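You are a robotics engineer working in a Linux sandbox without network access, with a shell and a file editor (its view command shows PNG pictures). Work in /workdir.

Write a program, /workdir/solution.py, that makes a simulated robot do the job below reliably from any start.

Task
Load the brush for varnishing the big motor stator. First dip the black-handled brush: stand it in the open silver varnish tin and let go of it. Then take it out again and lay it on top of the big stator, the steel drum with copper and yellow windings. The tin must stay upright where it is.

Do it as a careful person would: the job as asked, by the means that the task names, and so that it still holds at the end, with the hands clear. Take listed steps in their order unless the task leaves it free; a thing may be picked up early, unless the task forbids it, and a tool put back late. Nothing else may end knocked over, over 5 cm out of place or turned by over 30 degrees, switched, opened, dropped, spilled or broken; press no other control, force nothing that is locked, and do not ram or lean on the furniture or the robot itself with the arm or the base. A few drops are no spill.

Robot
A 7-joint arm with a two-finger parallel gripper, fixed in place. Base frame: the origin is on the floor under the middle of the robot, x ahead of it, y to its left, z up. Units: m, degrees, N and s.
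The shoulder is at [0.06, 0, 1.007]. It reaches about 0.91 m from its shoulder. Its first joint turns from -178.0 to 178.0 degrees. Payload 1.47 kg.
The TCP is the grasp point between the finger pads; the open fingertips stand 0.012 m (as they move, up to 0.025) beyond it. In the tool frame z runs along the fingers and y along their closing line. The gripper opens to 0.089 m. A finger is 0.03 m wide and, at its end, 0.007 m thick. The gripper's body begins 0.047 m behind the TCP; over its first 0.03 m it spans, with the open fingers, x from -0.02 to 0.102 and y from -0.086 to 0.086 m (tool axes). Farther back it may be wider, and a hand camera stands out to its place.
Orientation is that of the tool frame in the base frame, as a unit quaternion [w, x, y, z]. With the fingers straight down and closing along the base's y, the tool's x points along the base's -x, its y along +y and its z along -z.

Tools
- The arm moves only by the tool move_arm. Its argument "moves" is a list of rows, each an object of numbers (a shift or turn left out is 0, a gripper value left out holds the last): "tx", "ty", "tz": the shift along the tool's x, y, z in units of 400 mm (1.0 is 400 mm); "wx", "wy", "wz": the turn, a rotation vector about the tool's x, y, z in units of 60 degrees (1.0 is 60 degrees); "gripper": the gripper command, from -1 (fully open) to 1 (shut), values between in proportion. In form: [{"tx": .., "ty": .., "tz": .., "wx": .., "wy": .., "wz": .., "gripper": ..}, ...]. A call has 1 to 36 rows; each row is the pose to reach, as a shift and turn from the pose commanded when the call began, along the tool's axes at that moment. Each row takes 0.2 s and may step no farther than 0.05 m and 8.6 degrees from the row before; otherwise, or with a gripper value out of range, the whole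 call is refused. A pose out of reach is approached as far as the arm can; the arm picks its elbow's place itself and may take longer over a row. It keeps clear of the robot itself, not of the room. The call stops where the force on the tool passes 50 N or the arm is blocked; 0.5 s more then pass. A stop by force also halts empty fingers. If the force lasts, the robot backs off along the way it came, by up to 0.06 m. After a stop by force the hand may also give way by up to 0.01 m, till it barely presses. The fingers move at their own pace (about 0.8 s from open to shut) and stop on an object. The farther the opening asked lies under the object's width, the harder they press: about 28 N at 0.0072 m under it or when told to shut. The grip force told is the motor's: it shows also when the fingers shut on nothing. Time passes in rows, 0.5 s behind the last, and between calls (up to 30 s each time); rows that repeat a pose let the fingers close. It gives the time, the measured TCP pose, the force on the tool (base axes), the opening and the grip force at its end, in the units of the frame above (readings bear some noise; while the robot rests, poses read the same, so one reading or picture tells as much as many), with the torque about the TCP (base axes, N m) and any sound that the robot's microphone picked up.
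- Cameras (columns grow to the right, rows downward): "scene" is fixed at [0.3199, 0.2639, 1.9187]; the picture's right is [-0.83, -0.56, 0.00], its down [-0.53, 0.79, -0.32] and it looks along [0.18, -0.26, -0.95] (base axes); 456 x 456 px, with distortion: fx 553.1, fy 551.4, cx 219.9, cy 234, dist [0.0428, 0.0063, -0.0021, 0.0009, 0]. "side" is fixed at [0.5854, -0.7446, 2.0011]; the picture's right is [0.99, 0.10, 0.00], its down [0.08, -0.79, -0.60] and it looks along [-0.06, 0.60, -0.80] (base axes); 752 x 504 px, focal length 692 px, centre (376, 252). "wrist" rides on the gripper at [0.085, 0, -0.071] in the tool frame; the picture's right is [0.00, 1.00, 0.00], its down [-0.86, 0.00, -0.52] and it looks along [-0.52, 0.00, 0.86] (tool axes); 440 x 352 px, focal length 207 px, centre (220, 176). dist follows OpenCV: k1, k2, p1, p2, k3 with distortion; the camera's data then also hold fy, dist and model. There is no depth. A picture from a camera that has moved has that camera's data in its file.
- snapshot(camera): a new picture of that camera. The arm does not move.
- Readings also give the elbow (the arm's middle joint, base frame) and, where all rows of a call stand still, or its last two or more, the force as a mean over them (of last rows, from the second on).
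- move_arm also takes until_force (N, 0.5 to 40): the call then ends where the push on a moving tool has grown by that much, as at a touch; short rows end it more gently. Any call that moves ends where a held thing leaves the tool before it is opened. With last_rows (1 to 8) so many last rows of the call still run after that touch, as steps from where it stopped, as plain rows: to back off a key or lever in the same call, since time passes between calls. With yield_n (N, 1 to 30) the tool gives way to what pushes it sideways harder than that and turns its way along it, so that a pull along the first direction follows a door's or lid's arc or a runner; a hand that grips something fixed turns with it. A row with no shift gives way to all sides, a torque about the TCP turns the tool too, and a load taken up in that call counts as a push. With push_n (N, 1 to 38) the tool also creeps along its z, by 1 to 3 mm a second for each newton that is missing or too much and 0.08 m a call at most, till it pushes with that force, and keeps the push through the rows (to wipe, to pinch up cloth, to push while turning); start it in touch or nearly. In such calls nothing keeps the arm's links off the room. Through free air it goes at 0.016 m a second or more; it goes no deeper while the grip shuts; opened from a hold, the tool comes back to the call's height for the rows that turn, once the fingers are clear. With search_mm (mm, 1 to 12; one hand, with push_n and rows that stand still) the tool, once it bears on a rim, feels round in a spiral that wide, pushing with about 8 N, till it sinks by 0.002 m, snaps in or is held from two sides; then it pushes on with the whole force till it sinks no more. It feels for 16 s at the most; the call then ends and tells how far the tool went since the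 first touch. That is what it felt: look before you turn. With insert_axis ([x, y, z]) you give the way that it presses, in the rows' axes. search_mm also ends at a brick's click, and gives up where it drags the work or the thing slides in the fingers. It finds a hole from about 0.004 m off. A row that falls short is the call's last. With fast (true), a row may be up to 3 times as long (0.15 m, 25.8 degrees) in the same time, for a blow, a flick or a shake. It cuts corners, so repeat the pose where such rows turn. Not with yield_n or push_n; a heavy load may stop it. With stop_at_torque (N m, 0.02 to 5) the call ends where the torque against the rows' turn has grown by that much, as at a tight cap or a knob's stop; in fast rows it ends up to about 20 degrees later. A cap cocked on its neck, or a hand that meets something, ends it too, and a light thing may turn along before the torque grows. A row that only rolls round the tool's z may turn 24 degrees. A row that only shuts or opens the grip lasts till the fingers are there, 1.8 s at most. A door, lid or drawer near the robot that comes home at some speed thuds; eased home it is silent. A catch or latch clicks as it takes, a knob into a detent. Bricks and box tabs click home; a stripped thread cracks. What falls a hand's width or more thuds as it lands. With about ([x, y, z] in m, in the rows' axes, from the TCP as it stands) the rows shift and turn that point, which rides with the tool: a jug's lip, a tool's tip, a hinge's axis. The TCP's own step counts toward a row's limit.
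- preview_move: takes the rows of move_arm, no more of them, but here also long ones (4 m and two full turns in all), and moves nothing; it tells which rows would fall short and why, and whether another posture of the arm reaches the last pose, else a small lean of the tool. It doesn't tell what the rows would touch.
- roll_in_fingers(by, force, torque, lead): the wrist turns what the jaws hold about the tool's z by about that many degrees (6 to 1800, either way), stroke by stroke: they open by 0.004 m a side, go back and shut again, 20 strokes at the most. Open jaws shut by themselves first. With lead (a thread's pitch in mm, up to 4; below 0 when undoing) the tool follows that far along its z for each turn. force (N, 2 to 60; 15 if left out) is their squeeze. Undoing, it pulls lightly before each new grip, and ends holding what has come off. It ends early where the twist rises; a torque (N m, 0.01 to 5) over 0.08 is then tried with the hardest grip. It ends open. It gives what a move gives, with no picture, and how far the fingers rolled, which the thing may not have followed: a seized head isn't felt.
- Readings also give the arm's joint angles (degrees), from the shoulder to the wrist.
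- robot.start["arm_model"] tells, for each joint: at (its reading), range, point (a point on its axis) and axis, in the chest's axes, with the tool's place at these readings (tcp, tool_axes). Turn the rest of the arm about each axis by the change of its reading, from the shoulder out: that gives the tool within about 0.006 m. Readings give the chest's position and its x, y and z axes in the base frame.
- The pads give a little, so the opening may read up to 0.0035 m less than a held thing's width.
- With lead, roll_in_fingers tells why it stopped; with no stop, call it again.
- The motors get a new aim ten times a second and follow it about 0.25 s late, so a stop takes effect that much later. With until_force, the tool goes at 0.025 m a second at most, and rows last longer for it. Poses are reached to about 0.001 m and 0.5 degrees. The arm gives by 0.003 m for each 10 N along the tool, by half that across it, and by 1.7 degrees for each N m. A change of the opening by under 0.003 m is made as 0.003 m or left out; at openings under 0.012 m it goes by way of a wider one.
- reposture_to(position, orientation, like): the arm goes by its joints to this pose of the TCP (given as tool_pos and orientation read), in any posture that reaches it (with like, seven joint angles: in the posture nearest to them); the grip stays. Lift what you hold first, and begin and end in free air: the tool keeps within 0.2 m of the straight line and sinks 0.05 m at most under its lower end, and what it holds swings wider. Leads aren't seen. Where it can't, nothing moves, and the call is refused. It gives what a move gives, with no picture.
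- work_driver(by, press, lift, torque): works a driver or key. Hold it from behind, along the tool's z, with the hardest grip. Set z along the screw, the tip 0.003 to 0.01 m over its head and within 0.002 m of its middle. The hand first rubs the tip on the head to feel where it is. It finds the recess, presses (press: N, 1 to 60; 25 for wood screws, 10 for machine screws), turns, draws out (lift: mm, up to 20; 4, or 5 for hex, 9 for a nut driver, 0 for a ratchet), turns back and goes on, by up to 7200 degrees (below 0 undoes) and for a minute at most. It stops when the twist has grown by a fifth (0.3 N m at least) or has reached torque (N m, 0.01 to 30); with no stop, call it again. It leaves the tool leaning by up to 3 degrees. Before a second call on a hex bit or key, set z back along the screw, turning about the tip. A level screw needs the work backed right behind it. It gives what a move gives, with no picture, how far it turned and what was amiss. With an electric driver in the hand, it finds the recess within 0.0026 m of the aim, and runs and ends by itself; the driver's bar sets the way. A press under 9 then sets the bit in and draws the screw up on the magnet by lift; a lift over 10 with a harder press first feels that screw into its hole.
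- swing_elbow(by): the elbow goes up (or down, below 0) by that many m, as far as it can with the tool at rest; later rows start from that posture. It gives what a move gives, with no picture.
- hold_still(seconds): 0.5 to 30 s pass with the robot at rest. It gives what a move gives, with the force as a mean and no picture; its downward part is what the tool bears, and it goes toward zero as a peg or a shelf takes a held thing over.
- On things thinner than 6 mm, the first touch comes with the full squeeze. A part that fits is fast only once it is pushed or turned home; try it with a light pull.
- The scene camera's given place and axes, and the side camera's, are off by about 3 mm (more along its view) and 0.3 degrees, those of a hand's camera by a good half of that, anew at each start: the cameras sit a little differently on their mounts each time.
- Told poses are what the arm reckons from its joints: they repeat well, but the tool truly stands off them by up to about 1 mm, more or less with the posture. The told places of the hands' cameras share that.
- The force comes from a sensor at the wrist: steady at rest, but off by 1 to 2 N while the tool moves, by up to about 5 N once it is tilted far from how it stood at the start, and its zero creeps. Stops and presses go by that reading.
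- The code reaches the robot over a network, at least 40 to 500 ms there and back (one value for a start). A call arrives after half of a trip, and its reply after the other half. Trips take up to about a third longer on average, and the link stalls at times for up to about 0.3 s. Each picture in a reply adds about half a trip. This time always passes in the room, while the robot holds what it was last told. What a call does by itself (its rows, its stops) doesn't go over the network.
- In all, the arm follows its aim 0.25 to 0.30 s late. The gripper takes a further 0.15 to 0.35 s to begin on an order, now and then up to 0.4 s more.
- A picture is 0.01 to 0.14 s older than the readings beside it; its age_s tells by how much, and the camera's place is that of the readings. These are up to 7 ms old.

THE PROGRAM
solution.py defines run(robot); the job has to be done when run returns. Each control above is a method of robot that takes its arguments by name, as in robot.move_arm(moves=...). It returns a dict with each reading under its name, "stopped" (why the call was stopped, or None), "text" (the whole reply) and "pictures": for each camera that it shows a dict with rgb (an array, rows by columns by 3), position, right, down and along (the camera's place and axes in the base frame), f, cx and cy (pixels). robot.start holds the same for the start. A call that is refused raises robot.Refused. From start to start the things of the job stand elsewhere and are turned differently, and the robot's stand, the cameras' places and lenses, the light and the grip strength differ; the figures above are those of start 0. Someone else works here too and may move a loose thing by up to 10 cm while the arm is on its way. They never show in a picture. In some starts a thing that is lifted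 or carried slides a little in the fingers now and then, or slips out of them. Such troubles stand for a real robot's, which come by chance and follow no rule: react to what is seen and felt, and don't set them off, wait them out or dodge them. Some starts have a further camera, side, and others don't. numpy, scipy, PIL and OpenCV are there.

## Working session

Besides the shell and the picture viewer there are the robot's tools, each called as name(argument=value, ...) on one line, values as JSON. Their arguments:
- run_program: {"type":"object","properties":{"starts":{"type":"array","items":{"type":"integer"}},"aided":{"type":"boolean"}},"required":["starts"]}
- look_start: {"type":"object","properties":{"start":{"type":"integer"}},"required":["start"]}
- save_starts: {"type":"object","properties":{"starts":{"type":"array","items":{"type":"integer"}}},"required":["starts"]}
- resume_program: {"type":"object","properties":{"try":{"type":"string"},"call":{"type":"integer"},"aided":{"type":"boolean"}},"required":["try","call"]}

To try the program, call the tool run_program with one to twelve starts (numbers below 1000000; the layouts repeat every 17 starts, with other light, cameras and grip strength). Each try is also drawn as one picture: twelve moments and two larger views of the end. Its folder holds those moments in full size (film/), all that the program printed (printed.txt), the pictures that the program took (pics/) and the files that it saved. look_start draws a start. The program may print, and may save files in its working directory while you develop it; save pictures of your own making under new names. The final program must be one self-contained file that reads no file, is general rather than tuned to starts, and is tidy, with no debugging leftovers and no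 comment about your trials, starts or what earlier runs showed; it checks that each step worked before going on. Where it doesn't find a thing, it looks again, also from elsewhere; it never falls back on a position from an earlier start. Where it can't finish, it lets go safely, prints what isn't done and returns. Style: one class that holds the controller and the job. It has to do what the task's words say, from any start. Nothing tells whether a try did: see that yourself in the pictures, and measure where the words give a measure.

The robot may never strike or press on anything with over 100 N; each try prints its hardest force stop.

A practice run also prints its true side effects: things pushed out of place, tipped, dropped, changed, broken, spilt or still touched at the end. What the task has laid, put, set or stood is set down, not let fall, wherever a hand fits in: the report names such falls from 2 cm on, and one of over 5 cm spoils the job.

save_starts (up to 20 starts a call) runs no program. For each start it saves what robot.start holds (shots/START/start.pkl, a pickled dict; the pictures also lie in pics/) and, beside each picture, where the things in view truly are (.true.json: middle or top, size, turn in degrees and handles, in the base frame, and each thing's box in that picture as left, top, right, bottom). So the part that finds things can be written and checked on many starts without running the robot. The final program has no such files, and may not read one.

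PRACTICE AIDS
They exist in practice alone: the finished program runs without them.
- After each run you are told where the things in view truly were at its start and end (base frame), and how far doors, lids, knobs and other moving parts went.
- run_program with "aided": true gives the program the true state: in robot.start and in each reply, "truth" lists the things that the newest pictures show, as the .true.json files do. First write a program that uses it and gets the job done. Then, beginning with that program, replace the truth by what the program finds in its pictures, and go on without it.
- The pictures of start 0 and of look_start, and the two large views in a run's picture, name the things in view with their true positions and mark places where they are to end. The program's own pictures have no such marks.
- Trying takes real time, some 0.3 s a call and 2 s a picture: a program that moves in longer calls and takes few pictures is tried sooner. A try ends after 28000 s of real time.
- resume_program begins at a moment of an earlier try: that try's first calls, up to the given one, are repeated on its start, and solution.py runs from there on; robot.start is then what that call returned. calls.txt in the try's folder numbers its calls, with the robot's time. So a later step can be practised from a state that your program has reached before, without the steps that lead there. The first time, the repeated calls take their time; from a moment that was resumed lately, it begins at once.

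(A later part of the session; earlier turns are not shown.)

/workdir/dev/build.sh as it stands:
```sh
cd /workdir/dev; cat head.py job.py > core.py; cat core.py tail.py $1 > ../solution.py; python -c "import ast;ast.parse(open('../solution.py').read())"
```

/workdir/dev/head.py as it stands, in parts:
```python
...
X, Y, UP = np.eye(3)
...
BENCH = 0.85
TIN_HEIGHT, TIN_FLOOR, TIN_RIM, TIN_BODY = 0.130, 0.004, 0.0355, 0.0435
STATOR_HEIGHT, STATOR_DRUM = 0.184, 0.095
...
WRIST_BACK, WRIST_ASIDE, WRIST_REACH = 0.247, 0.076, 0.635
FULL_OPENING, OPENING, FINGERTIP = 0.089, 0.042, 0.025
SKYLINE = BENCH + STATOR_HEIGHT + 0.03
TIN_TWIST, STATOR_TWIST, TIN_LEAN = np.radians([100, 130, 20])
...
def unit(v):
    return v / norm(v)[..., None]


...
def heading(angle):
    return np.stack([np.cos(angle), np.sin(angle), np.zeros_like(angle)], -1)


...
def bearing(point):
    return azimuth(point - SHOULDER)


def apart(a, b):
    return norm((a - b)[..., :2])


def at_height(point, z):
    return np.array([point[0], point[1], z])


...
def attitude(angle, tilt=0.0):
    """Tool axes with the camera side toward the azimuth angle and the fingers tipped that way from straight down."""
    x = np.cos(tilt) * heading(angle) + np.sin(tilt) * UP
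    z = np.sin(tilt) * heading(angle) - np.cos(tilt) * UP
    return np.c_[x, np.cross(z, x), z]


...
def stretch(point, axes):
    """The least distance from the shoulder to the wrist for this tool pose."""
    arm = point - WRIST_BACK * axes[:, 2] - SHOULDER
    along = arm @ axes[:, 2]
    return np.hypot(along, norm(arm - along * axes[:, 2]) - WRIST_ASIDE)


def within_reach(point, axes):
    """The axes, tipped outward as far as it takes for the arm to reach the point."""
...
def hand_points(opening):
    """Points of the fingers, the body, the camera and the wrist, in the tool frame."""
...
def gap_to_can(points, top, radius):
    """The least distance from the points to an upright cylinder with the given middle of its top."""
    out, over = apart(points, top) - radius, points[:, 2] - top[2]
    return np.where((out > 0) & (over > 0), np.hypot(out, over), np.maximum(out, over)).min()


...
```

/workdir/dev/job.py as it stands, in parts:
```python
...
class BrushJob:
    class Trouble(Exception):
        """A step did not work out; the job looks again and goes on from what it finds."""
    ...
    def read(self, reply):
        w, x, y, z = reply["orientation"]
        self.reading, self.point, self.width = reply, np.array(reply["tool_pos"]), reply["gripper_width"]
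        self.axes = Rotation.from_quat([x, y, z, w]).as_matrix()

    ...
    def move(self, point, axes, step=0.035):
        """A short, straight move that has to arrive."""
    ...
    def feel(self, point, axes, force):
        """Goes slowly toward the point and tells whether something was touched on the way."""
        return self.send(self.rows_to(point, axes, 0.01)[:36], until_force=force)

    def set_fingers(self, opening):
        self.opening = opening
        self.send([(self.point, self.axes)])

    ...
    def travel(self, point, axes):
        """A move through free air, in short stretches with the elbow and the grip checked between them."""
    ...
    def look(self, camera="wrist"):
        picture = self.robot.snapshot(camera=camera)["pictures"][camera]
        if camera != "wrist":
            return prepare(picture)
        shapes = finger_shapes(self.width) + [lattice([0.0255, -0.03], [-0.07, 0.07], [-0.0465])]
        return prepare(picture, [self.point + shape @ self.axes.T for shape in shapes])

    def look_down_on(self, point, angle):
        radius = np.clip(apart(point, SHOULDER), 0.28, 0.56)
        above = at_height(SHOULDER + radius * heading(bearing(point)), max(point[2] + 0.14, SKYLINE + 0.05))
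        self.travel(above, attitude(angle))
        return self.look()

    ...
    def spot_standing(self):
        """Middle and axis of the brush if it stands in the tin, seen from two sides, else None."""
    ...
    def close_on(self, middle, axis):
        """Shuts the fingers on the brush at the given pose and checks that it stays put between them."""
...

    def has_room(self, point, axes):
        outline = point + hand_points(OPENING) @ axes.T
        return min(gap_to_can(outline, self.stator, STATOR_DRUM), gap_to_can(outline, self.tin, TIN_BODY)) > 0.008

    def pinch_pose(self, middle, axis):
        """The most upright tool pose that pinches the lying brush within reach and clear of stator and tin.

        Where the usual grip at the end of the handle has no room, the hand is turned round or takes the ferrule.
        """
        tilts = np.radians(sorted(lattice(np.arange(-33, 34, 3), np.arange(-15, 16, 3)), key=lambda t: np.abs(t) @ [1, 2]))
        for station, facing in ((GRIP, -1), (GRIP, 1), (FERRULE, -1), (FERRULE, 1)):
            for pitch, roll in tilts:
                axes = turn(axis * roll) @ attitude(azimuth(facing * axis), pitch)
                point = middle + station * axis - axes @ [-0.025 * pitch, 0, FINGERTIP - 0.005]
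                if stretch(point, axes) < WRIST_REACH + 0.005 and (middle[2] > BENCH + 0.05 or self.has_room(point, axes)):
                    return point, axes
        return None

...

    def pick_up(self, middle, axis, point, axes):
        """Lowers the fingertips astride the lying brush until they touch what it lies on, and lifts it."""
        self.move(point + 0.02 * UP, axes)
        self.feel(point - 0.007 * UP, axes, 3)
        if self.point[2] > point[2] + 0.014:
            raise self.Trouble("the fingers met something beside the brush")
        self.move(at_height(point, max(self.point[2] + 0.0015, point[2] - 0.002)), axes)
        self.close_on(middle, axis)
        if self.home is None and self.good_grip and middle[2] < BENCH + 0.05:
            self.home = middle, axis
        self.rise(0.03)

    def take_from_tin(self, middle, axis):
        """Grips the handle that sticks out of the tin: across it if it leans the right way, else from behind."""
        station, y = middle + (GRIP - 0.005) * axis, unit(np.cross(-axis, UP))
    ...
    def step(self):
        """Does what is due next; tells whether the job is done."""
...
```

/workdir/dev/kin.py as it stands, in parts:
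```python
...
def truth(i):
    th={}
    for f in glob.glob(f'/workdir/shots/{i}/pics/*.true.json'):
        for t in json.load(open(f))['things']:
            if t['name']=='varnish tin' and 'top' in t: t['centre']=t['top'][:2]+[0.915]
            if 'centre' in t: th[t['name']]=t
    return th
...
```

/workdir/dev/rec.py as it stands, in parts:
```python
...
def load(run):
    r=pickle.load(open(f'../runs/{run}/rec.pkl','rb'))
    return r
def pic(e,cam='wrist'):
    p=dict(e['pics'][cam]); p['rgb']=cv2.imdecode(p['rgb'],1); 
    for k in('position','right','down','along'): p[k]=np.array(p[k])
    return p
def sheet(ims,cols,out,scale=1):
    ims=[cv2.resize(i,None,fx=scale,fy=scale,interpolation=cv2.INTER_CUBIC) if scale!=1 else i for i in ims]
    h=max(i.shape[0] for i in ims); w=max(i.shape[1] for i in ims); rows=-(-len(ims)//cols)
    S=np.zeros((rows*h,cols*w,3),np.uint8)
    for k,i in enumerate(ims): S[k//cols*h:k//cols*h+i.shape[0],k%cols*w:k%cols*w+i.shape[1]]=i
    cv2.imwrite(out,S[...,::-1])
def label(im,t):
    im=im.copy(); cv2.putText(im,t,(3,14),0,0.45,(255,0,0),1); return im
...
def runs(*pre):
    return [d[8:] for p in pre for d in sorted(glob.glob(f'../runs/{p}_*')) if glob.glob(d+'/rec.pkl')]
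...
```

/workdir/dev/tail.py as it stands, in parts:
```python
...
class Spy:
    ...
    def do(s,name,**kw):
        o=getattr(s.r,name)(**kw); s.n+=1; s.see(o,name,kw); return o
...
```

```bash
cd /workdir/dev && grep -v PRINT ../runs/016_start18000/log.txt | awk 'NR%9==0' | cut -c1-100 | tail -12; tail -n 3 ../runs/016_start18000/log.txt | cut -c1-200; cat > v3.py <<'E'
from rec import *
for run in runs('013','014','015'):
    R=load(run); out=[]
    for i,e in enumerate(R):
        if e['stack'][-2:]==['pick_up','feel']:
            out.append(f"z{e['p'][2]:.4f} f{e['o']['ft_force']} before{R[i-1]['o']['ft_force']} {'T' if e['o']['stopped'] else '-'}")
    print(run,out[0] if out else '')
R=load('015_start15000'); ims=[label(pic(e)['rgb'],str(e['n'])) for e in R[9:13] if 'wrist' in e['pics']]
sheet(ims,4,'o.png')
E
python v3.py
```

```text
6 hover_over/travel move_ t 10.9 p [ 0.484 -0.17   1.016] tilt 0 w 0.0421 ez 1.30 j7 -148 | brush [ 
13  move_ t 18.4 p [ 0.487 -0.177  0.875] tilt 0 w 0.02 ez 1.29 j7 -157 | brush [ 0.519 -0.216  0.85
22  move_ t 57.3 p [ 0.487 -0.177  0.904] tilt 1 w 0.0423 ez 1.30 j7 -154 | brush [ 0.518 -0.216  0.
31  move_ t 91.1 p [ 0.487 -0.178  0.896] tilt 0 w 0.02 ez 1.30 j7 -154 | brush [ 0.519 -0.216  0.87
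40  move_ t 109.0 p [ 0.486 -0.177  0.875] tilt 0 w 0.02 ez 1.29 j7 -153 | brush [ 0.518 -0.217  0.8
49  move_ t 147.9 p [ 0.486 -0.177  0.877] tilt 0 w 0.0416 ez 1.29 j7 -154 | brush [ 0.516 -0.217  0
58  move_ t 181.7 p [ 0.484 -0.178  0.895] tilt 0 w 0.02 ez 1.30 j7 -153 | brush [ 0.516 -0.218  0.8
67  move_ t 200.8 p [ 0.49  -0.186  0.875] tilt 0 w 0.02 ez 1.29 j7 -154 | brush [ 0.516 -0.217  0.8
76  move_ t 239.8 p [ 0.491 -0.186  0.876] tilt 0 w 0.0416 ez 1.29 j7 -154 | brush [ 0.515 -0.218  0
85  hold_ t 269.6 p [ 0.496 -0.195  0.896] tilt 0 w 0.02 ez 1.29 j7 -154 | brush [ 0.514 -0.219  0.8
94  move_ t 291.8 p [ 0.489 -0.092  0.896] tilt 1 w 0.0391 ez 1.19 j7 -160 | brush [ 0.55  -0.082  0
103  move_ t 322.2 p [ 0.494 -0.092  0.931] tilt 1 w 0.0099 ez 1.17 j7 -159 | brush [ 0.55  -0.082  
101  move_ t 299.4 p [ 0.494 -0.091  0.918] tilt 0 w 0.0 ez 1.20 j7 -160 | brush [ 0.55  -0.082  0.006] y7.0 t4 rel [-53.   1. 913.]
102  hold_ t 320.1 p [ 0.494 -0.092  0.918] tilt 0 w 0.0 ez 1.20 j7 -160 | brush [ 0.55  -0.082  0.006] y7.0 t4 rel [-53.   1. 912.]
103  move_ t 322.2 p [ 0.494 -0.092  0.931] tilt 1 w 0.0099 ez 1.17 j7 -159 | brush [ 0.55  -0.082  0.006] y7.0 t4 rel [-66.   2. 925.] STOP stopped in row 8: the force on the tool passed its limit at
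013_start100 z0.8740 f[-0.5, -0.4, 1.0] before[0.0, -0.1, -0.4] T
013_start101 z0.8747 f[-0.3, 0.3, 1.1] before[0.5, 0.1, 0.0] T
013_start102 z0.8741 f[-0.4, 0.0, 0.9] before[-0.1, 0.0, 0.1] T
013_start103 z0.8751 f[-0.6, 0.2, 0.8] before[-0.1, 0.4, -0.5] T
013_start104 z0.8738 f[-0.1, 0.4, 0.7] before[0.2, 0.0, 0.2] T
013_start105 z0.8741 f[-0.4, 0.1, 1.1] before[-0.1, 0.2, 0.0] T
013_start106 z0.8771 f[-0.2, 0.1, 1.2] before[0.1, 0.3, -0.4] T
013_start107 z0.8694 f[-0.2, -0.5, 0.2] before[0.1, -0.6, 0.9] -
013_start108 z0.8769 f[-0.6, 0.0, 1.3] before[0.5, -0.1, 0.1] T
014_start106 z0.8767 f[-0.6, 0.1, 1.0] before[-0.3, 0.0, -0.2] T
014_start111 z0.8737 f[-0.5, -0.1, 0.8] before[-0.3, -0.2, -0.1] T
014_start115 z0.8740 f[-0.1, 0.3, 0.7] before[0.2, 0.3, 0.0] T
014_start117 z0.8740 f[-0.5, -0.6, 0.8] before[0.0, -0.3, -0.3] T
015_start10000 z0.8769 f[-0.7, 0.3, 1.2] before[-0.1, 0.2, -0.3] T
015_start11000 z0.8741 f[-0.1, 0.5, 0.7] before[0.4, 0.1, -0.2] T
015_start12000 z0.8743 f[-0.4, 0.1, 0.7] before[0.1, 0.0, 0.2] T
015_start13000 z0.8738 f[-0.2, -0.1, 1.0] before[0.6, 0.2, -0.5] T
015_start14000 z0.8741 f[0.5, 0.0, 0.1] before[0.4, 0.2, 0.1] T
015_start15000 z0.8769 f[0.1, -0.3, 0.7] before[-0.1, -0.4, -0.3] T
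015_start16000 z0.8737 f[-0.8, 0.0, 1.0] before[-0.2, 0.1, -0.2] T
015_start17000 z0.8736 f[-0.9, 0.0, 0.9] before[0.0, -0.2, 0.4] T
015_start18000 z0.8740 f[-0.6, 0.0, 1.0] before[0.0, 0.1, 0.0] T
```

View /workdir/dev/o.png

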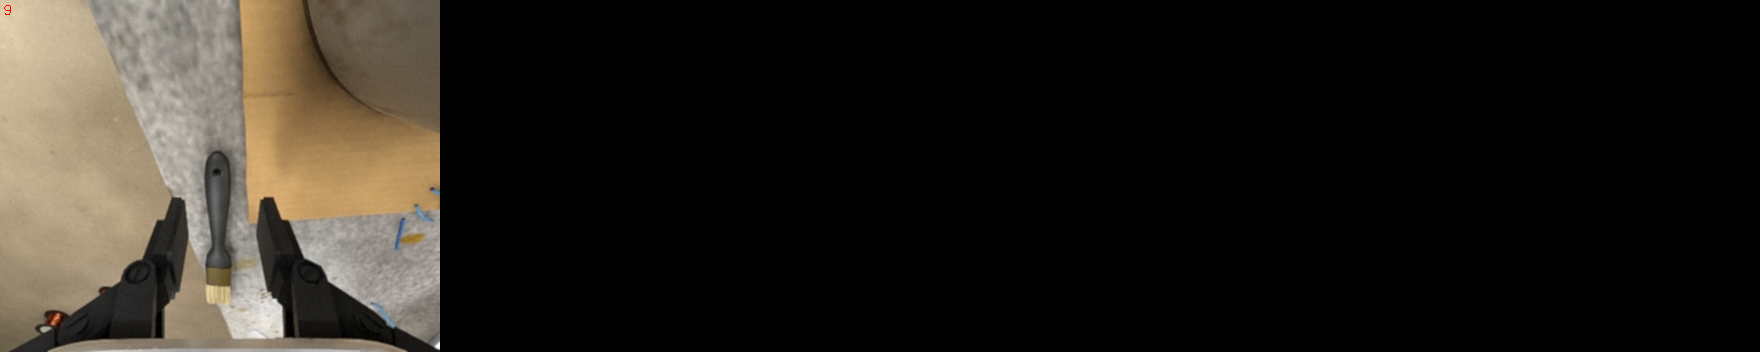

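```bash
cd /workdir/dev && python - <<'E'
s=open('job.py').read()
old=s[s.index("    def has_room(self, point, axes):"):s.index("    def pinch_pose(self, middle, axis):")]
new='''    def has_room(self, point, axes):
        """Whether the open hand is clear of the stator and the tin, as far as they rise above the pinch."""
        outline = point + hand_points(OPENING) @ axes.T
        return all(gap_to_can(outline, top, radius) > 0.008
                   for top, radius in ((self.stator, STATOR_DRUM), (self.tin, TIN_BODY)) if top[2] > point[2] - 0.012)

'''
s=s.replace(old,new)
s=s.replace("if stretch(point, axes) < WRIST_REACH + 0.005 and (middle[2] > BENCH + 0.05 or self.has_room(point, axes)):","if stretch(point, axes) < WRIST_REACH + 0.005 and self.has_room(point, axes):")
old=s[s.index("    def pick_up(self, middle, axis, point, axes):"):s.index("        self.close_on(middle, axis)\n        if self.home")]
new='''    def pick_up(self, middle, axis, point, axes):
        """Lowers the fingertips astride the lying brush until they touch what it lies on, and lifts it.

        They feel down a second time close beside the brush, in case they first landed on something higher.
        """
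        self.move(point + 0.02 * UP, axes)
        self.feel(point - 0.007 * UP, axes, 3)
        if self.point[2] > point[2] + 0.014:
            raise self.Trouble("the fingers met something beside the brush")
        self.opening = NARROW_OPENING
        self.move(self.point + 0.002 * UP, axes)
        self.set_fingers(NARROW_OPENING)
        self.feel(point - 0.007 * UP, axes, 3)
'''
s=s.replace(old,new)
open('job.py','w').write(s)
h=open('head.py').read()
h=h.replace("FULL_OPENING, OPENING, FINGERTIP = 0.089, 0.042, 0.025","FULL_OPENING, OPENING, NARROW_OPENING, FINGERTIP = 0.089, 0.042, 0.027, 0.025")
open('head.py','w').write(h)
E
cat > inj3.py <<'E'

def setup(spy,job):
    import os
    start=int(os.getcwd().split('start')[-1]); rng=np.random.default_rng(start); st=dict(drops=0,left=rng.integers(3,70))
    def stack(): return [f.name for f in _tb.extract_stack()]
    def hook(s,name,kw):
        if name=='move_arm' and job.grip is not None and 'travel' in stack():
            rows=kw['moves']
            if st['left']<len(rows):
                for r in rows[st['left']:]: r['gripper']=0.1
                s.do(name,**kw); st['left']=rng.integers(3,70); st['drops']+=1
                s.do('move_arm',moves=[dict(gripper=0.1)]*3)
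                return s.do('move_arm',moves=[dict(gripper=1)])
            st['left']-=len(rows)
    spy.hook=hook
    def true_pose():
        t=spy.truth['varnish brush']; b=spy.truth.get('varnish brush bristles'); m=np.array(t['centre'])
        return m,(unit(np.array(b['centre'])-m) if b and b['n']==t['n'] else None)
    def fetch():
        n0=spy.n
        for c in job.fixed_cameras: job.look(c)
        if job.last_seen is not None:
            job.look_down_on(job.last_seen,bearing(job.last_seen)-TIN_TWIST)
            for c in job.fixed_cameras: job.look(c)
        m,a=true_pose()
        if spy.truth['varnish brush']['n']<=n0 and job.last_seen is not None or m[2]<0.8: raise KeyboardInterrupt(f'lost {m}')
        standing=None
        if apart(m,job.tin)<0.2: standing=job.spot_standing()
        if apart(m,job.tin)<0.04 and 0.94<m[2]<0.98:
            spy.log.append(f'PRINT pose in tin {m} {standing is not None}'); job.dipped=True; return job.take_from_tin(*standing)
        yaw=np.radians(spy.truth['varnish brush']['yaw'])+rng.normal()*0.1+np.pi; c=m+rng.normal(size=3)*[0.012,0.012,0]
        for aside in(-0.06,0.06):
            p=at_height(c+aside*heading(yaw+np.pi/2)-0.02*heading(yaw),max(m[2]+0.14,SKYLINE+0.05)); job.travel(p,attitude(yaw)); job.look()
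        m,a=true_pose()
        if a is None: a=heading(np.radians(spy.truth['varnish brush']['yaw']))
        pinch=job.pinch_pose(m,a)
        spy.log.append(f"PRINT pose {m} slope {np.degrees(np.arcsin(a[2])):.0f} tilt {spy.truth['varnish brush']['tilt']} dS {apart(m,job.stator):.2f} dT {apart(m,job.tin):.2f} {'' if pinch else 'NO PINCH'}")
        if pinch is None or st['drops']>=8: raise KeyboardInterrupt('end')
        point,axes=pinch
        job.travel(point+0.14*UP,axes); job.look(); job.move(point+0.045*UP,within_reach(point+0.045*UP,axes)); job.look()
        job.pick_up(m,a,point,axes)
    job.fetch_brush=fetch
    def experiment():
        for _ in range(30):
            try:
                if job.put=='stator': job.put=None; job.dipped=False
                job.step()
            except job.Trouble as t:
                if 'slipped' not in str(t): spy.log.append('PRINT '+str(t)[:70])
            except KeyboardInterrupt as t:
                spy.log.append('PRINT '+str(t)); return
    job.run=experiment
E
bash build.sh inj3.py
```

```text
(no output)
```

run_program(starts=[50000,50001,50002,50003,50004,50005], aided=true)

```text
start 50000: the program crashed; ended at 316 s after 233 calls; force stops 0; side effects: varnish brush was dropped, not set down; varnish brush was let fall 19 cm into its place; picture: runs/017_start50000/film.png
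truly, at the start (base frame, m): varnish brush middle [0.651, -0.192, 0.856], turned 119.0 degrees; large motor stator middle [0.634, 0.079, 0.944], turned -38.0 degrees; varnish tin middle [0.332, 0.167, 0.915], turned 98.0 degrees
truly, at the end (base frame, m): varnish brush middle [0.318, 0.171, 0.959], turned -20.0 degrees; large motor stator middle [0.634, 0.08, 0.944], turned -38.0 degrees; varnish tin middle [0.332, 0.167, 0.915], turned 98.0 degrees; wire lacing hook middle [0.34, 0.351, 0.855], turned -149.0 degrees; wooden tamping stick middle [0.27, 0.4, 0.861], turned -127.0 degrees; lighter button middle [0.22, 0.396, 0.855], slid to -0.0 (shut 0.0, open 0.004); small screwdriver middle [0.277, 0.362, 0.86], turned -133.0 degrees; gas lighter middle [0.241, 0.428, 0.855], turned -133.0 degrees; fibre slot drift middle [0.39, 0.405, 0.853], turned 3.0 degrees; diagonal pliers middle [0.117, 0.442, 0.857], turned 61.0 degrees; diagonal pliers handle middle [0.092, 0.447, 0.857], turned to 0.0 degrees (shut 0.0, open 32.0); sleeving offcut middle [0.13, 0.52, 0.851], turned -32.0 degrees; lacing twine roll middle [0.318, 0.558, 0.877], turned -71.0 degrees; long nail middle [0.199, 0.563, 0.854], turned -33.0 degrees
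truly, parts that move: varnish brush bristles turns from -40 (shut) to 40 (open) degrees: 0.2 at the start, -0.3 to 1.2 on the way, -0.1 at the end; combination pliers handle turns from 0 (shut) to 32 (open) degrees: -0 at the start, -0 to -0 on the way, -0 at the end; small red pliers handle turns from 0 (shut) to 32 (open) degrees: 0 at the start, 0 to 0 on the way, 0 at the end; small steel pliers handle turns from 0 (shut) to 32 (open) degrees: -0 at the start, -0 to -0 on the way, -0 at the end; diagonal pliers handle turns from 0 (shut) to 32 (open) degrees: 0 at the start, 0 to 0 on the way, 0 at the end; lighter button slides from 0 (shut) to 4 (open) mm: -0 at the start, -0 to -0 on the way, -0 at the end
Traceback (most recent call last):
  File "solution.py", line 900, in run
    job.run()
    ~~~~~~~^^
  File "solution.py", line 949, in experiment
    job.step()
    ~~~~~~~~^^
  File "solution.py", line 816, in step
    self.fetch_brush()
    ~~~~~~~~~~~~~~~~^^
  File "solution.py", line 932, in fetch
    spy.log.append(f'PRINT pose in tin {m} {standing is not None}'); job.dipped=True; return job.take_from_tin(*standing)
                                                                                             ~~~~~~~~~~~~~~~~~^^^^^^^^^^^
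TypeError: <run_path>.BrushJob.take_from_tin() argument after * must be an iterable, not NoneType

start 50001: the program ran to its end; ended at 498 s after 434 calls; force stops 0; side effects: varnish brush was dropped, not set down; varnish brush was let fall 20 cm into its place; picture: runs/017_start50001/film.png
truly, at the start (base frame, m): varnish brush middle [0.678, 0.319, 0.856], turned -176.0 degrees; large motor stator middle [0.442, 0.504, 0.944], turned 7.0 degrees; varnish tin middle [0.171, 0.337, 0.915], turned 91.0 degrees
truly, at the end (base frame, m): varnish brush middle [0.199, 0.397, 0.856], turned 164.0 degrees; large motor stator middle [0.443, 0.506, 0.944], turned 7.0 degrees; varnish tin middle [0.171, 0.337, 0.915], turned 91.0 degrees; varnish brush bristles middle [0.109, 0.423, 0.856], turned to -0.3 degrees (shut -40.0, open 40.0); wire lacing hook middle [0.043, 0.489, 0.855], turned -104.0 degrees; fibre slot drift middle [0.04, 0.562, 0.853], turned 47.0 degrees; small screwdriver middle [-0.01, 0.452, 0.86], turned -88.0 degrees; wooden tamping stick middle [-0.041, 0.474, 0.861], turned -82.0 degrees; cardboard sheet middle [0.442, 0.537, 0.852], turned -7.0 degrees; gas lighter middle [-0.082, 0.473, 0.855], turned -88.0 degrees; lacing twine roll middle [-0.119, 0.619, 0.877], turned -26.0 degrees; varnish tin lid middle [0.14, 0.8, 0.857], turned 0.0 degrees; spliced lead middle [0.33, 0.8, 0.853], turned 12.0 degrees
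truly, parts that move: varnish brush bristles turns from -40 (shut) to 40 (open) degrees: 0.2 at the start, -0.9 to 0.3 on the way, -0.3 at the end; combination pliers handle turns from 0 (shut) to 32 (open) degrees: -0 at the start, -0 to -0 on the way, -0 at the end; small red pliers handle turns from 0 (shut) to 32 (open) degrees: 0 at the start, 0 to 0 on the way, 0 at the end; small steel pliers handle turns from 0 (shut) to 32 (open) degrees: -0 at the start, -0 to -0 on the way, -0 at the end; diagonal pliers handle turns from 0 (shut) to 32 (open) degrees: 0 at the start, 0 to 0 on the way, 0 at the end; lighter button slides from 0 (shut) to 4 (open) mm: -0 at the start, -0 to -0 on the way, -0 at the end

start 50002: the program ran to its end; ended at 355 s after 304 calls; force stops 0; side effects: varnish brush on the floor; varnish brush was dropped, not set down; picture: runs/017_start50002/film.png
truly, at the start (base frame, m): varnish brush middle [0.743, -0.252, 0.856], turned 44.0 degrees; large motor stator middle [0.67, 0.044, 0.944], turned -38.0 degrees; varnish tin middle [0.397, 0.146, 0.915], turned -49.0 degrees; wire lacing hook middle [0.376, 0.315, 0.855], turned -149.0 degrees; wooden tamping stick middle [0.306, 0.365, 0.861], turned -127.0 degrees; small screwdriver middle [0.312, 0.327, 0.86], turned -133.0 degrees; fibre slot drift middle [0.425, 0.369, 0.853], turned 2.0 degrees; lighter button middle [0.256, 0.361, 0.855], slid to -0.0 (shut 0.0, open 0.004)
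truly, at the end (base frame, m): large motor stator middle [0.671, 0.045, 0.944], turned -38.0 degrees; varnish tin middle [0.397, 0.146, 0.915], turned -49.0 degrees
truly, parts that move: lighter button slides from 0 (shut) to 4 (open) mm: -0 at the start, -0 to -0 on the way, -0 at the end; varnish brush bristles turns from -40 (shut) to 40 (open) degrees: 0.2 at the start, -1.7 to 0.3 on the way, 0 at the end; small red pliers handle turns from 0 (shut) to 32 (open) degrees: 0 at the start, 0 to 0 on the way, 0 at the end; combination pliers handle turns from 0 (shut) to 32 (open) degrees: -0 at the start, -0 to -0 on the way, -0 at the end; small steel pliers handle turns from 0 (shut) to 32 (open) degrees: -0 at the start, -0 to -0 on the way, -0 at the end; diagonal pliers handle turns from 0 (shut) to 32 (open) degrees: 0 at the start, 0 to 0 on the way, 0 at the end

start 50003: the program ran to its end; ended at 488 s after 359 calls; force stops 0; side effects: varnish brush was dropped, not set down; varnish brush was let fall 23 cm into its place; picture: runs/017_start50003/film.png
truly, at the start (base frame, m): varnish brush middle [0.555, -0.227, 0.856], turned -58.0 degrees; large motor stator middle [0.564, 0.009, 0.944], turned -38.0 degrees; varnish brush bristles middle [0.605, -0.306, 0.856], turned to 0.2 degrees (shut -40.0, open 40.0)
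truly, at the end (base frame, m): varnish brush middle [0.475, 0.209, 0.858], turned 85.0 degrees; large motor stator middle [0.565, 0.01, 0.944], turned -38.0 degrees; varnish tin middle [0.418, 0.248, 0.915], turned -59.0 degrees; varnish brush bristles middle [0.483, 0.303, 0.856], turned to -0.3 degrees (shut -40.0, open 40.0); spliced lead middle [0.693, 0.297, 0.853], turned -33.0 degrees; cardboard sheet middle [0.587, 0.032, 0.852], turned -52.0 degrees; varnish tin lid middle [0.558, 0.432, 0.857], turned -45.0 degrees; steel pin punch middle [0.781, 0.202, 0.855], turned 38.0 degrees; fibre slot drift middle [0.319, 0.334, 0.853], turned 2.0 degrees; wooden stirring stick middle [0.83, 0.157, 0.854], turned 28.0 degrees; wire lacing hook middle [0.27, 0.28, 0.855], turned -149.0 degrees; small screwdriver middle [0.206, 0.291, 0.86], turned -133.0 degrees; blue wire offcut middle [0.713, -0.093, 0.855], turned -169.0 degrees
truly, parts that move: varnish brush bristles turns from -40 (shut) to 40 (open) degrees: 0.2 at the start, -1.3 to 0.3 on the way, -0.3 at the end; combination pliers handle turns from 0 (shut) to 32 (open) degrees: -0 at the start, -0 to -0 on the way, -0 at the end; small red pliers handle turns from 0 (shut) to 32 (open) degrees: 0 at the start, 0 to 0 on the way, 0 at the end; diagonal pliers handle turns from 0 (shut) to 32 (open) degrees: 0 at the start, 0 to 0 on the way, 0 at the end; lighter button slides from 0 (shut) to 4 (open) mm: -0 at the start, -0 to -0 on the way, -0 at the end

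start 50004: the program ran to its end; ended at 147 s after 140 calls; force stops 0; side effects: varnish brush was dropped, not set down; varnish brush was let fall 21 cm into its place; picture: runs/017_start50004/film.png
truly, at the start (base frame, m): varnish brush middle [0.679, -0.18, 0.856], turned 35.0 degrees; large motor stator middle [0.634, 0.079, 0.944], turned -38.0 degrees
truly, at the end (base frame, m): varnish brush middle [0.513, 0.226, 0.859], turned 101.0 degrees; large motor stator middle [0.634, 0.08, 0.944], turned -38.0 degrees; varnish tin middle [0.433, 0.255, 0.915], turned -61.0 degrees; varnish brush bristles middle [0.496, 0.319, 0.855], turned to 0.3 degrees (shut -40.0, open 40.0); cardboard sheet middle [0.656, 0.102, 0.852], turned -52.0 degrees; fibre slot drift middle [0.39, 0.405, 0.853], turned 2.0 degrees; spliced lead middle [0.764, 0.368, 0.853], turned -33.0 degrees; varnish tin lid middle [0.629, 0.502, 0.857], turned -45.0 degrees; wire lacing hook middle [0.341, 0.351, 0.855], turned -149.0 degrees; small screwdriver middle [0.277, 0.362, 0.86], turned -133.0 degrees; steel pin punch middle [0.852, 0.273, 0.855], turned 38.0 degrees; wooden tamping stick middle [0.27, 0.4, 0.861], turned -127.0 degrees; wooden stirring stick middle [0.901, 0.227, 0.854], turned 28.0 degrees; gas lighter middle [0.241, 0.428, 0.855], turned -133.0 degrees; lacing twine roll middle [0.318, 0.558, 0.877], turned -71.0 degrees; wooden dowel middle [0.413, 0.612, 0.863], turned -15.0 degrees
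truly, parts that move: varnish brush bristles turns from -40 (shut) to 40 (open) degrees: 0.2 at the start, -0.4 to 0.3 on the way, 0.3 at the end; combination pliers handle turns from 0 (shut) to 32 (open) degrees: -0 at the start, -0 to -0 on the way, -0 at the end; small red pliers handle turns from 0 (shut) to 32 (open) degrees: 0 at the start, 0 to 0 on the way, 0 at the end; small steel pliers handle turns from 0 (shut) to 32 (open) degrees: -0 at the start, -0 to -0 on the way, -0 at the end; lighter button slides from 0 (shut) to 4 (open) mm: -0 at the start, -0 to -0 on the way, -0 at the end; diagonal pliers handle turns from 0 (shut) to 32 (open) degrees: 0 at the start, 0 to 0 on the way, 0 at the end

start 50005: the program ran to its end; ended at 1115 s after 754 calls; force stops 26, the hardest at 80 N; side effects: varnish brush was dropped, not set down; varnish brush was let fall 22 cm into its place; picture: runs/017_start50005/film.png
truly, at the start (base frame, m): varnish brush middle [0.689, -0.227, 0.856], turned 47.0 degrees; large motor stator middle [0.599, 0.044, 0.944], turned -38.0 degrees; varnish tin middle [0.421, 0.241, 0.915], turned -23.0 degrees
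truly, at the end (base frame, m): varnish brush middle [0.524, 0.227, 0.859], turned 110.0 degrees; large motor stator middle [0.609, 0.049, 0.944], turned -41.0 degrees; varnish tin middle [0.421, 0.241, 0.915], turned -23.0 degrees; cardboard sheet middle [0.63, 0.071, 0.851], turned -53.0 degrees; varnish brush bristles middle [0.492, 0.315, 0.855], turned to -0.2 degrees (shut -40.0, open 40.0); spliced lead middle [0.728, 0.333, 0.853], turned -33.0 degrees; fibre slot drift middle [0.355, 0.369, 0.853], turned 2.0 degrees; steel pin punch middle [0.816, 0.238, 0.855], turned 38.0 degrees; varnish tin lid middle [0.594, 0.467, 0.857], turned -45.0 degrees; wire lacing hook middle [0.305, 0.315, 0.855], turned -149.0 degrees; blue wire offcut middle [0.754, -0.057, 0.855], turned -170.0 degrees; wooden stirring stick middle [0.865, 0.192, 0.854], turned 28.0 degrees; small screwdriver middle [0.242, 0.327, 0.86], turned -133.0 degrees; blue wire offcut middle [0.736, -0.082, 0.853], turned 173.0 degrees; blue wire offcut middle [0.739, -0.11, 0.851], turned 137.0 degrees; wooden tamping stick middle [0.235, 0.365, 0.861], turned -127.0 degrees
truly, parts that move: varnish brush bristles turns from -40 (shut) to 40 (open) degrees: 0.2 at the start, -0.3 to 0.3 on the way, -0.2 at the end; small red pliers handle turns from 0 (shut) to 32 (open) degrees: 0 at the start, 0 to 0 on the way, 0 at the end; combination pliers handle turns from 0 (shut) to 32 (open) degrees: -0 at the start, -0 to -0 on the way, -0 at the end; small steel pliers handle turns from 0 (shut) to 32 (open) degrees: -0 at the start, -0 to -0 on the way, -0 at the end; lighter button slides from 0 (shut) to 4 (open) mm: -0 at the start, -0 to -0 on the way, -0 at the end; diagonal pliers handle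 turns from 0 (shut) to 32 (open) degrees: 0 at the start, 0 to 0 on the way, 0 at the end
```

```bash
cd /workdir/runs; for d in 017_*; do echo $d; grep -h PRINT $d/log.txt | cut -c7-; done
```

```text
017_start50000
pose [ 0.651 -0.192  0.856] slope 0 tilt 4 dS 0.26 dT 0.47 
pose [0.582 0.006 1.041] slope 0 tilt 7 dS 0.09 dT 0.28 
pose [0.452 0.312 0.858] slope 2 tilt 175 dS 0.31 dT 0.19 
pose [0.369 0.249 0.856] slope 0 tilt 4 dS 0.33 dT 0.09 
pose [ 0.649 -0.192  0.856] slope 0 tilt 4 dS 0.26 dT 0.48 
pose [ 0.553 -0.024  0.859] slope -2 tilt 176 dS 0.13 dT 0.30 
pose [ 0.575 -0.097  0.858] slope -2 tilt 6 dS 0.18 dT 0.36 
pose in tin [0.318 0.171 0.959] False
017_start50001
pose [0.678 0.319 0.856] slope 0 tilt 4 dS 0.30 dT 0.50 
pose in tin [0.187 0.337 0.959] True
pose [0.44  0.506 1.04 ] slope 1 tilt 4 dS 0.01 dT 0.31 
pose in tin [0.186 0.333 0.96 ] True
pose [0.346 0.342 0.856] slope 0 tilt 4 dS 0.19 dT 0.17 
pose [0.449 0.499 1.04 ] slope 0 tilt 4 dS 0.00 dT 0.32 
pose in tin [0.186 0.331 0.959] True
pose [0.377 0.403 0.859] slope 1 tilt 4 dS 0.12 dT 0.21 
pose [0.441 0.499 1.04 ] slope 0 tilt 4 dS 0.00 dT 0.31 
pose in tin [0.185 0.33  0.959] True
pose [0.444 0.509 1.04 ] slope 1 tilt 4 dS 0.01 dT 0.32 
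pose [0.271 0.439 0.859] slope -1 tilt 8 dS 0.18 dT 0.14 
pose [0.21  0.394 0.856] slope 0 tilt 4 dS 0.26 dT 0.07 
pose [0.199 0.397 0.856] slope 0 tilt 176 dS 0.27 dT 0.06 NO PINCH
end
017_start50002
pose [ 0.743 -0.252  0.856] slope 0 tilt 4 dS 0.31 dT 0.53 
pose in tin [0.4   0.131 0.96 ] True
pose [0.665 0.05  1.04 ] slope 1 tilt 4 dS 0.01 dT 0.28 
pose [0.664 0.041 1.04 ] slope 0 tilt 4 dS 0.00 dT 0.29 
pose in tin [0.403 0.131 0.959] True
pose [0.618 0.086 1.041] slope 1 tilt 4 dS 0.07 dT 0.23 
pose [0.667 0.04  1.04 ] slope 0 tilt 4 dS 0.00 dT 0.29 
pose [0.555 0.091 0.859] slope 0 tilt 4 dS 0.12 dT 0.17 
pose in tin [0.398 0.131 0.96 ] True
lost [0.273 1.247 0.006]
017_start50003
pose [ 0.555 -0.227  0.856] slope 0 tilt 4 dS 0.23 dT 0.49 
pose in tin [0.423 0.234 0.96 ] True
pose in tin [0.425 0.235 0.959] True
pose [0.57  0.017 1.04 ] slope 1 tilt 4 dS 0.01 dT 0.28 
pose [0.561 0.004 1.04 ] slope 0 tilt 4 dS 0.00 dT 0.28 
pose [0.467 0.31  0.856] slope 0 tilt 4 dS 0.32 dT 0.08 
pose in tin [0.409 0.234 0.961] True
pose [0.563 0.011 1.04 ] slope 1 tilt 4 dS 0.01 dT 0.28 
pose in tin [0.425 0.235 0.959] True
pose [0.668 0.123 0.859] slope 0 tilt 176 dS 0.16 dT 0.28 
pose [0.563 0.009 1.04 ] slope 0 tilt 176 dS 0.00 dT 0.28 
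pose [0.475 0.209 0.858] slope -1 tilt 176 dS 0.22 dT 0.07 NO PINCH
end
017_start50004
pose [ 0.679 -0.18   0.856] slope 0 tilt 4 dS 0.26 dT 0.50 
pose [0.62  0.086 1.04 ] slope 1 tilt 4 dS 0.02 dT 0.25 
pose in tin [0.441 0.242 0.959] True
pose [0.638 0.075 1.04 ] slope 0 tilt 4 dS 0.00 dT 0.27 
pose [0.513 0.226 0.859] slope -2 tilt 4 dS 0.20 dT 0.08 NO PINCH
end
017_start50005
pose [ 0.689 -0.227  0.856] slope 0 tilt 4 dS 0.28 dT 0.53 
pose [0.334 0.179 0.856] slope 0 tilt 176 dS 0.30 dT 0.11 
pose [ 0.688 -0.226  0.856] slope 0 tilt 176 dS 0.28 dT 0.54 
pose [0.639 0.035 1.041] slope 1 tilt 176 dS 0.04 dT 0.30 
pose [0.514 0.221 0.859] slope -2 tilt 176 dS 0.20 dT 0.09 
stopped in row 3: the force on the tool passed its limit at 73 N (the 
pose [0.514 0.221 0.859] slope -2 tilt 176 dS 0.20 dT 0.09 
stopped in row 3: the force on the tool passed its limit at 58 N (the 
pose [0.515 0.222 0.859] slope -2 tilt 176 dS 0.20 dT 0.09 
stopped in row 2: the force on the tool passed its limit at 50 N (the 
pose [0.515 0.222 0.859] slope -2 tilt 176 dS 0.20 dT 0.09 
stopped in row 2: the force on the tool passed its limit at 50 N (the 
pose [0.515 0.222 0.859] slope -2 tilt 176 dS 0.20 dT 0.09 
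stopped in row 2: the force on the tool passed its limit at 50 N (the 
pose [0.515 0.222 0.859] slope -2 tilt 176 dS 0.20 dT 0.09 
stopped in row 3: the force on the tool passed its limit at 67 N (the 
pose [0.515 0.222 0.859] slope -2 tilt 176 dS 0.20 dT 0.09 
stopped in row 3: the force on the tool passed its limit at 80 N (the 
pose [0.516 0.222 0.859] slope -2 tilt 176 dS 0.20 dT 0.09 
stopped in row 3: the force on the tool passed its limit at 77 N (the 
pose [0.516 0.223 0.859] slope -2 tilt 176 dS 0.20 dT 0.10 
stopped in row 3: the force on the tool passed its limit at 59 N (the 
pose [0.517 0.223 0.859] slope -2 tilt 176 dS 0.20 dT 0.10 
stopped in row 3: the force on the tool passed its limit at 69 N (the 
pose [0.517 0.223 0.859] slope -2 tilt 176 dS 0.20 dT 0.09 
stopped in row 3: the force on the tool passed its limit at 63 N (the 
pose [0.518 0.223 0.859] slope -2 tilt 176 dS 0.20 dT 0.10 
stopped in row 3: the force on the tool passed its limit at 59 N (the 
pose [0.518 0.224 0.859] slope -2 tilt 176 dS 0.20 dT 0.10 
stopped in row 3: the force on the tool passed its limit at 60 N (the 
pose [0.519 0.224 0.859] slope -2 tilt 176 dS 0.20 dT 0.10 
stopped in row 3: the force on the tool passed its limit at 59 N (the 
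pose [0.519 0.224 0.859] slope -2 tilt 176 dS 0.20 dT 0.10 
stopped in row 3: the force on the tool passed its limit at 59 N (the 
pose [0.519 0.224 0.859] slope -2 tilt 176 dS 0.20 dT 0.10 
stopped in row 3: the force on the tool passed its limit at 70 N (the 
pose [0.52  0.224 0.859] slope -2 tilt 176 dS 0.20 dT 0.10 
stopped in row 3: the force on the tool passed its limit at 65 N (the 
pose [0.52  0.225 0.859] slope -2 tilt 176 dS 0.20 dT 0.10 
stopped in row 3: the force on the tool passed its limit at 73 N (the 
pose [0.521 0.225 0.859] slope -2 tilt 176 dS 0.20 dT 0.10 
stopped in row 2: the force on the tool passed its limit at 50 N (the 
pose [0.521 0.225 0.859] slope -2 tilt 176 dS 0.20 dT 0.10 
stopped in row 3: the force on the tool passed its limit at 75 N (the 
pose [0.521 0.225 0.859] slope -2 tilt 176 dS 0.20 dT 0.10 
stopped in row 3: the force on the tool passed its limit at 78 N (the 
pose [0.522 0.226 0.859] slope -2 tilt 176 dS 0.20 dT 0.10 
stopped in row 3: the force on the tool passed its limit at 69 N (the 
pose [0.522 0.226 0.859] slope -2 tilt 176 dS 0.20 dT 0.10 
stopped in row 3: the force on the tool passed its limit at 67 N (the 
pose [0.523 0.226 0.859] slope -2 tilt 176 dS 0.20 dT 0.10 
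stopped in row 3: the force on the tool passed its limit at 58 N (the 
pose [0.523 0.226 0.859] slope -2 tilt 176 dS 0.20 dT 0.10 
stopped in row 3: the force on the tool passed its limit at 72 N (the 
pose [0.524 0.226 0.859] slope -2 tilt 176 dS 0.20 dT 0.10 
stopped in row 3: the force on the tool passed its limit at 60 N (the 
```

```bash
cd /workdir/dev && grep -n -B3 -m2 "passed its limit" ../runs/017_start50005/log.txt | cut -c1-200; cat > v4.py <<'E'
from rec import *
R=load('017_start50005')
i=[k for k,e in enumerate(R) if e['o'].get('stopped') and 'limit' in e['o']['stopped']][0]
e=R[i]; print(e['p'],e['R'],e['o']['ft_force'],e['o']['ft_torque'],e['o']['joint angles'],e['o']['elbow'],e['stator'],e['truth']['large motor stator'])
print(list(e['pics']))
pts=e['p']+hand_points(0.042)@e['R'].T
print(gap_to_can(pts,e['stator'],STATOR_DRUM),gap_to_can(pts,e['tin'],TIN_BODY))
ims=[]
for k in (i-1,i):
    for c in R[k]['pics']: ims.append(label(pic(R[k],c)['rgb'],f'{k} {c}'))
for c in('scene','side'):
    q=[x for x in R[:i] if c in x['pics']]
    if q: ims.append(label(pic(q[-1],c)['rgb'],c))
q=[x for x in R[:i] if 'wrist' in x['pics']]
ims+=[label(pic(x)['rgb'],str(x['n'])) for x in q[-4:-1]]
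sheet(ims,3,'o.png')
E
python v4.py; ls ../runs/017_start50005/film
```

```text
120-152 travel move_ t 205.6 p [0.545 0.192 1.094] tilt 16 w 0.042 ez 1.26 j7 -30 | brush [0.514 0.221 0.859] y104.0 t176 rel [ 70. -56. 222.]
121-153 travel move_ t 208.1 p [0.531 0.171 1.097] tilt 22 w 0.042 ez 1.26 j7 -76 | brush [0.514 0.221 0.859] y104.0 t176 rel [123.  46. 205.]
122-154 travel move_ t 209.4 p [0.53  0.171 1.021] tilt 22 w 0.042 ez 1.27 j7 -73 | brush [0.514 0.221 0.859] y104.0 t176 rel [ 99.  30. 136.]
123:156  move_ t 211.4 p [0.532 0.172 1.012] tilt 19 w 0.0411 ez 1.28 j7 -71 | brush [0.514 0.221 0.859] y104.0 t176 rel [ 94.  13. 130.] STOP stopped in row 3: the force on the tool passed its limit 
124:PRINT stopped in row 3: the force on the tool passed its limit at 73 N (the 
[0.5316 0.1724 1.0116] [[-0.249   0.9673 -0.0485]
 [ 0.9228  0.2217 -0.3151]
 [-0.2941 -0.1232 -0.9478]] [-4.4, -1.7, 1.8] [-0.01, -0.04, -0.01] [12.1, 14.2, 17.5, 92.1, -18.7, 86.5, -71.3] [0.1739, 0.0407, 1.2789] [0.603  0.0436 1.034 ] {'name': 'large motor stator', 'centre': [0.6, 0.045, 0.944], 'size': [0.242, 0.193, 0.182], 'yaw': -39.0, 'tilt': 0, 'foot_top_z': [0.853, 1.035], 'n': 156}
[]
0.025419044451446715 0.05675050720541837
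00_0s.png
01_74s.png
02_206s.png
03_365s.png
04_466s.png
05_587s.png
06_732s.png
07_804s.png
08_878s.png
09_952s.png
10_1045s.png
11_1115s.png
```

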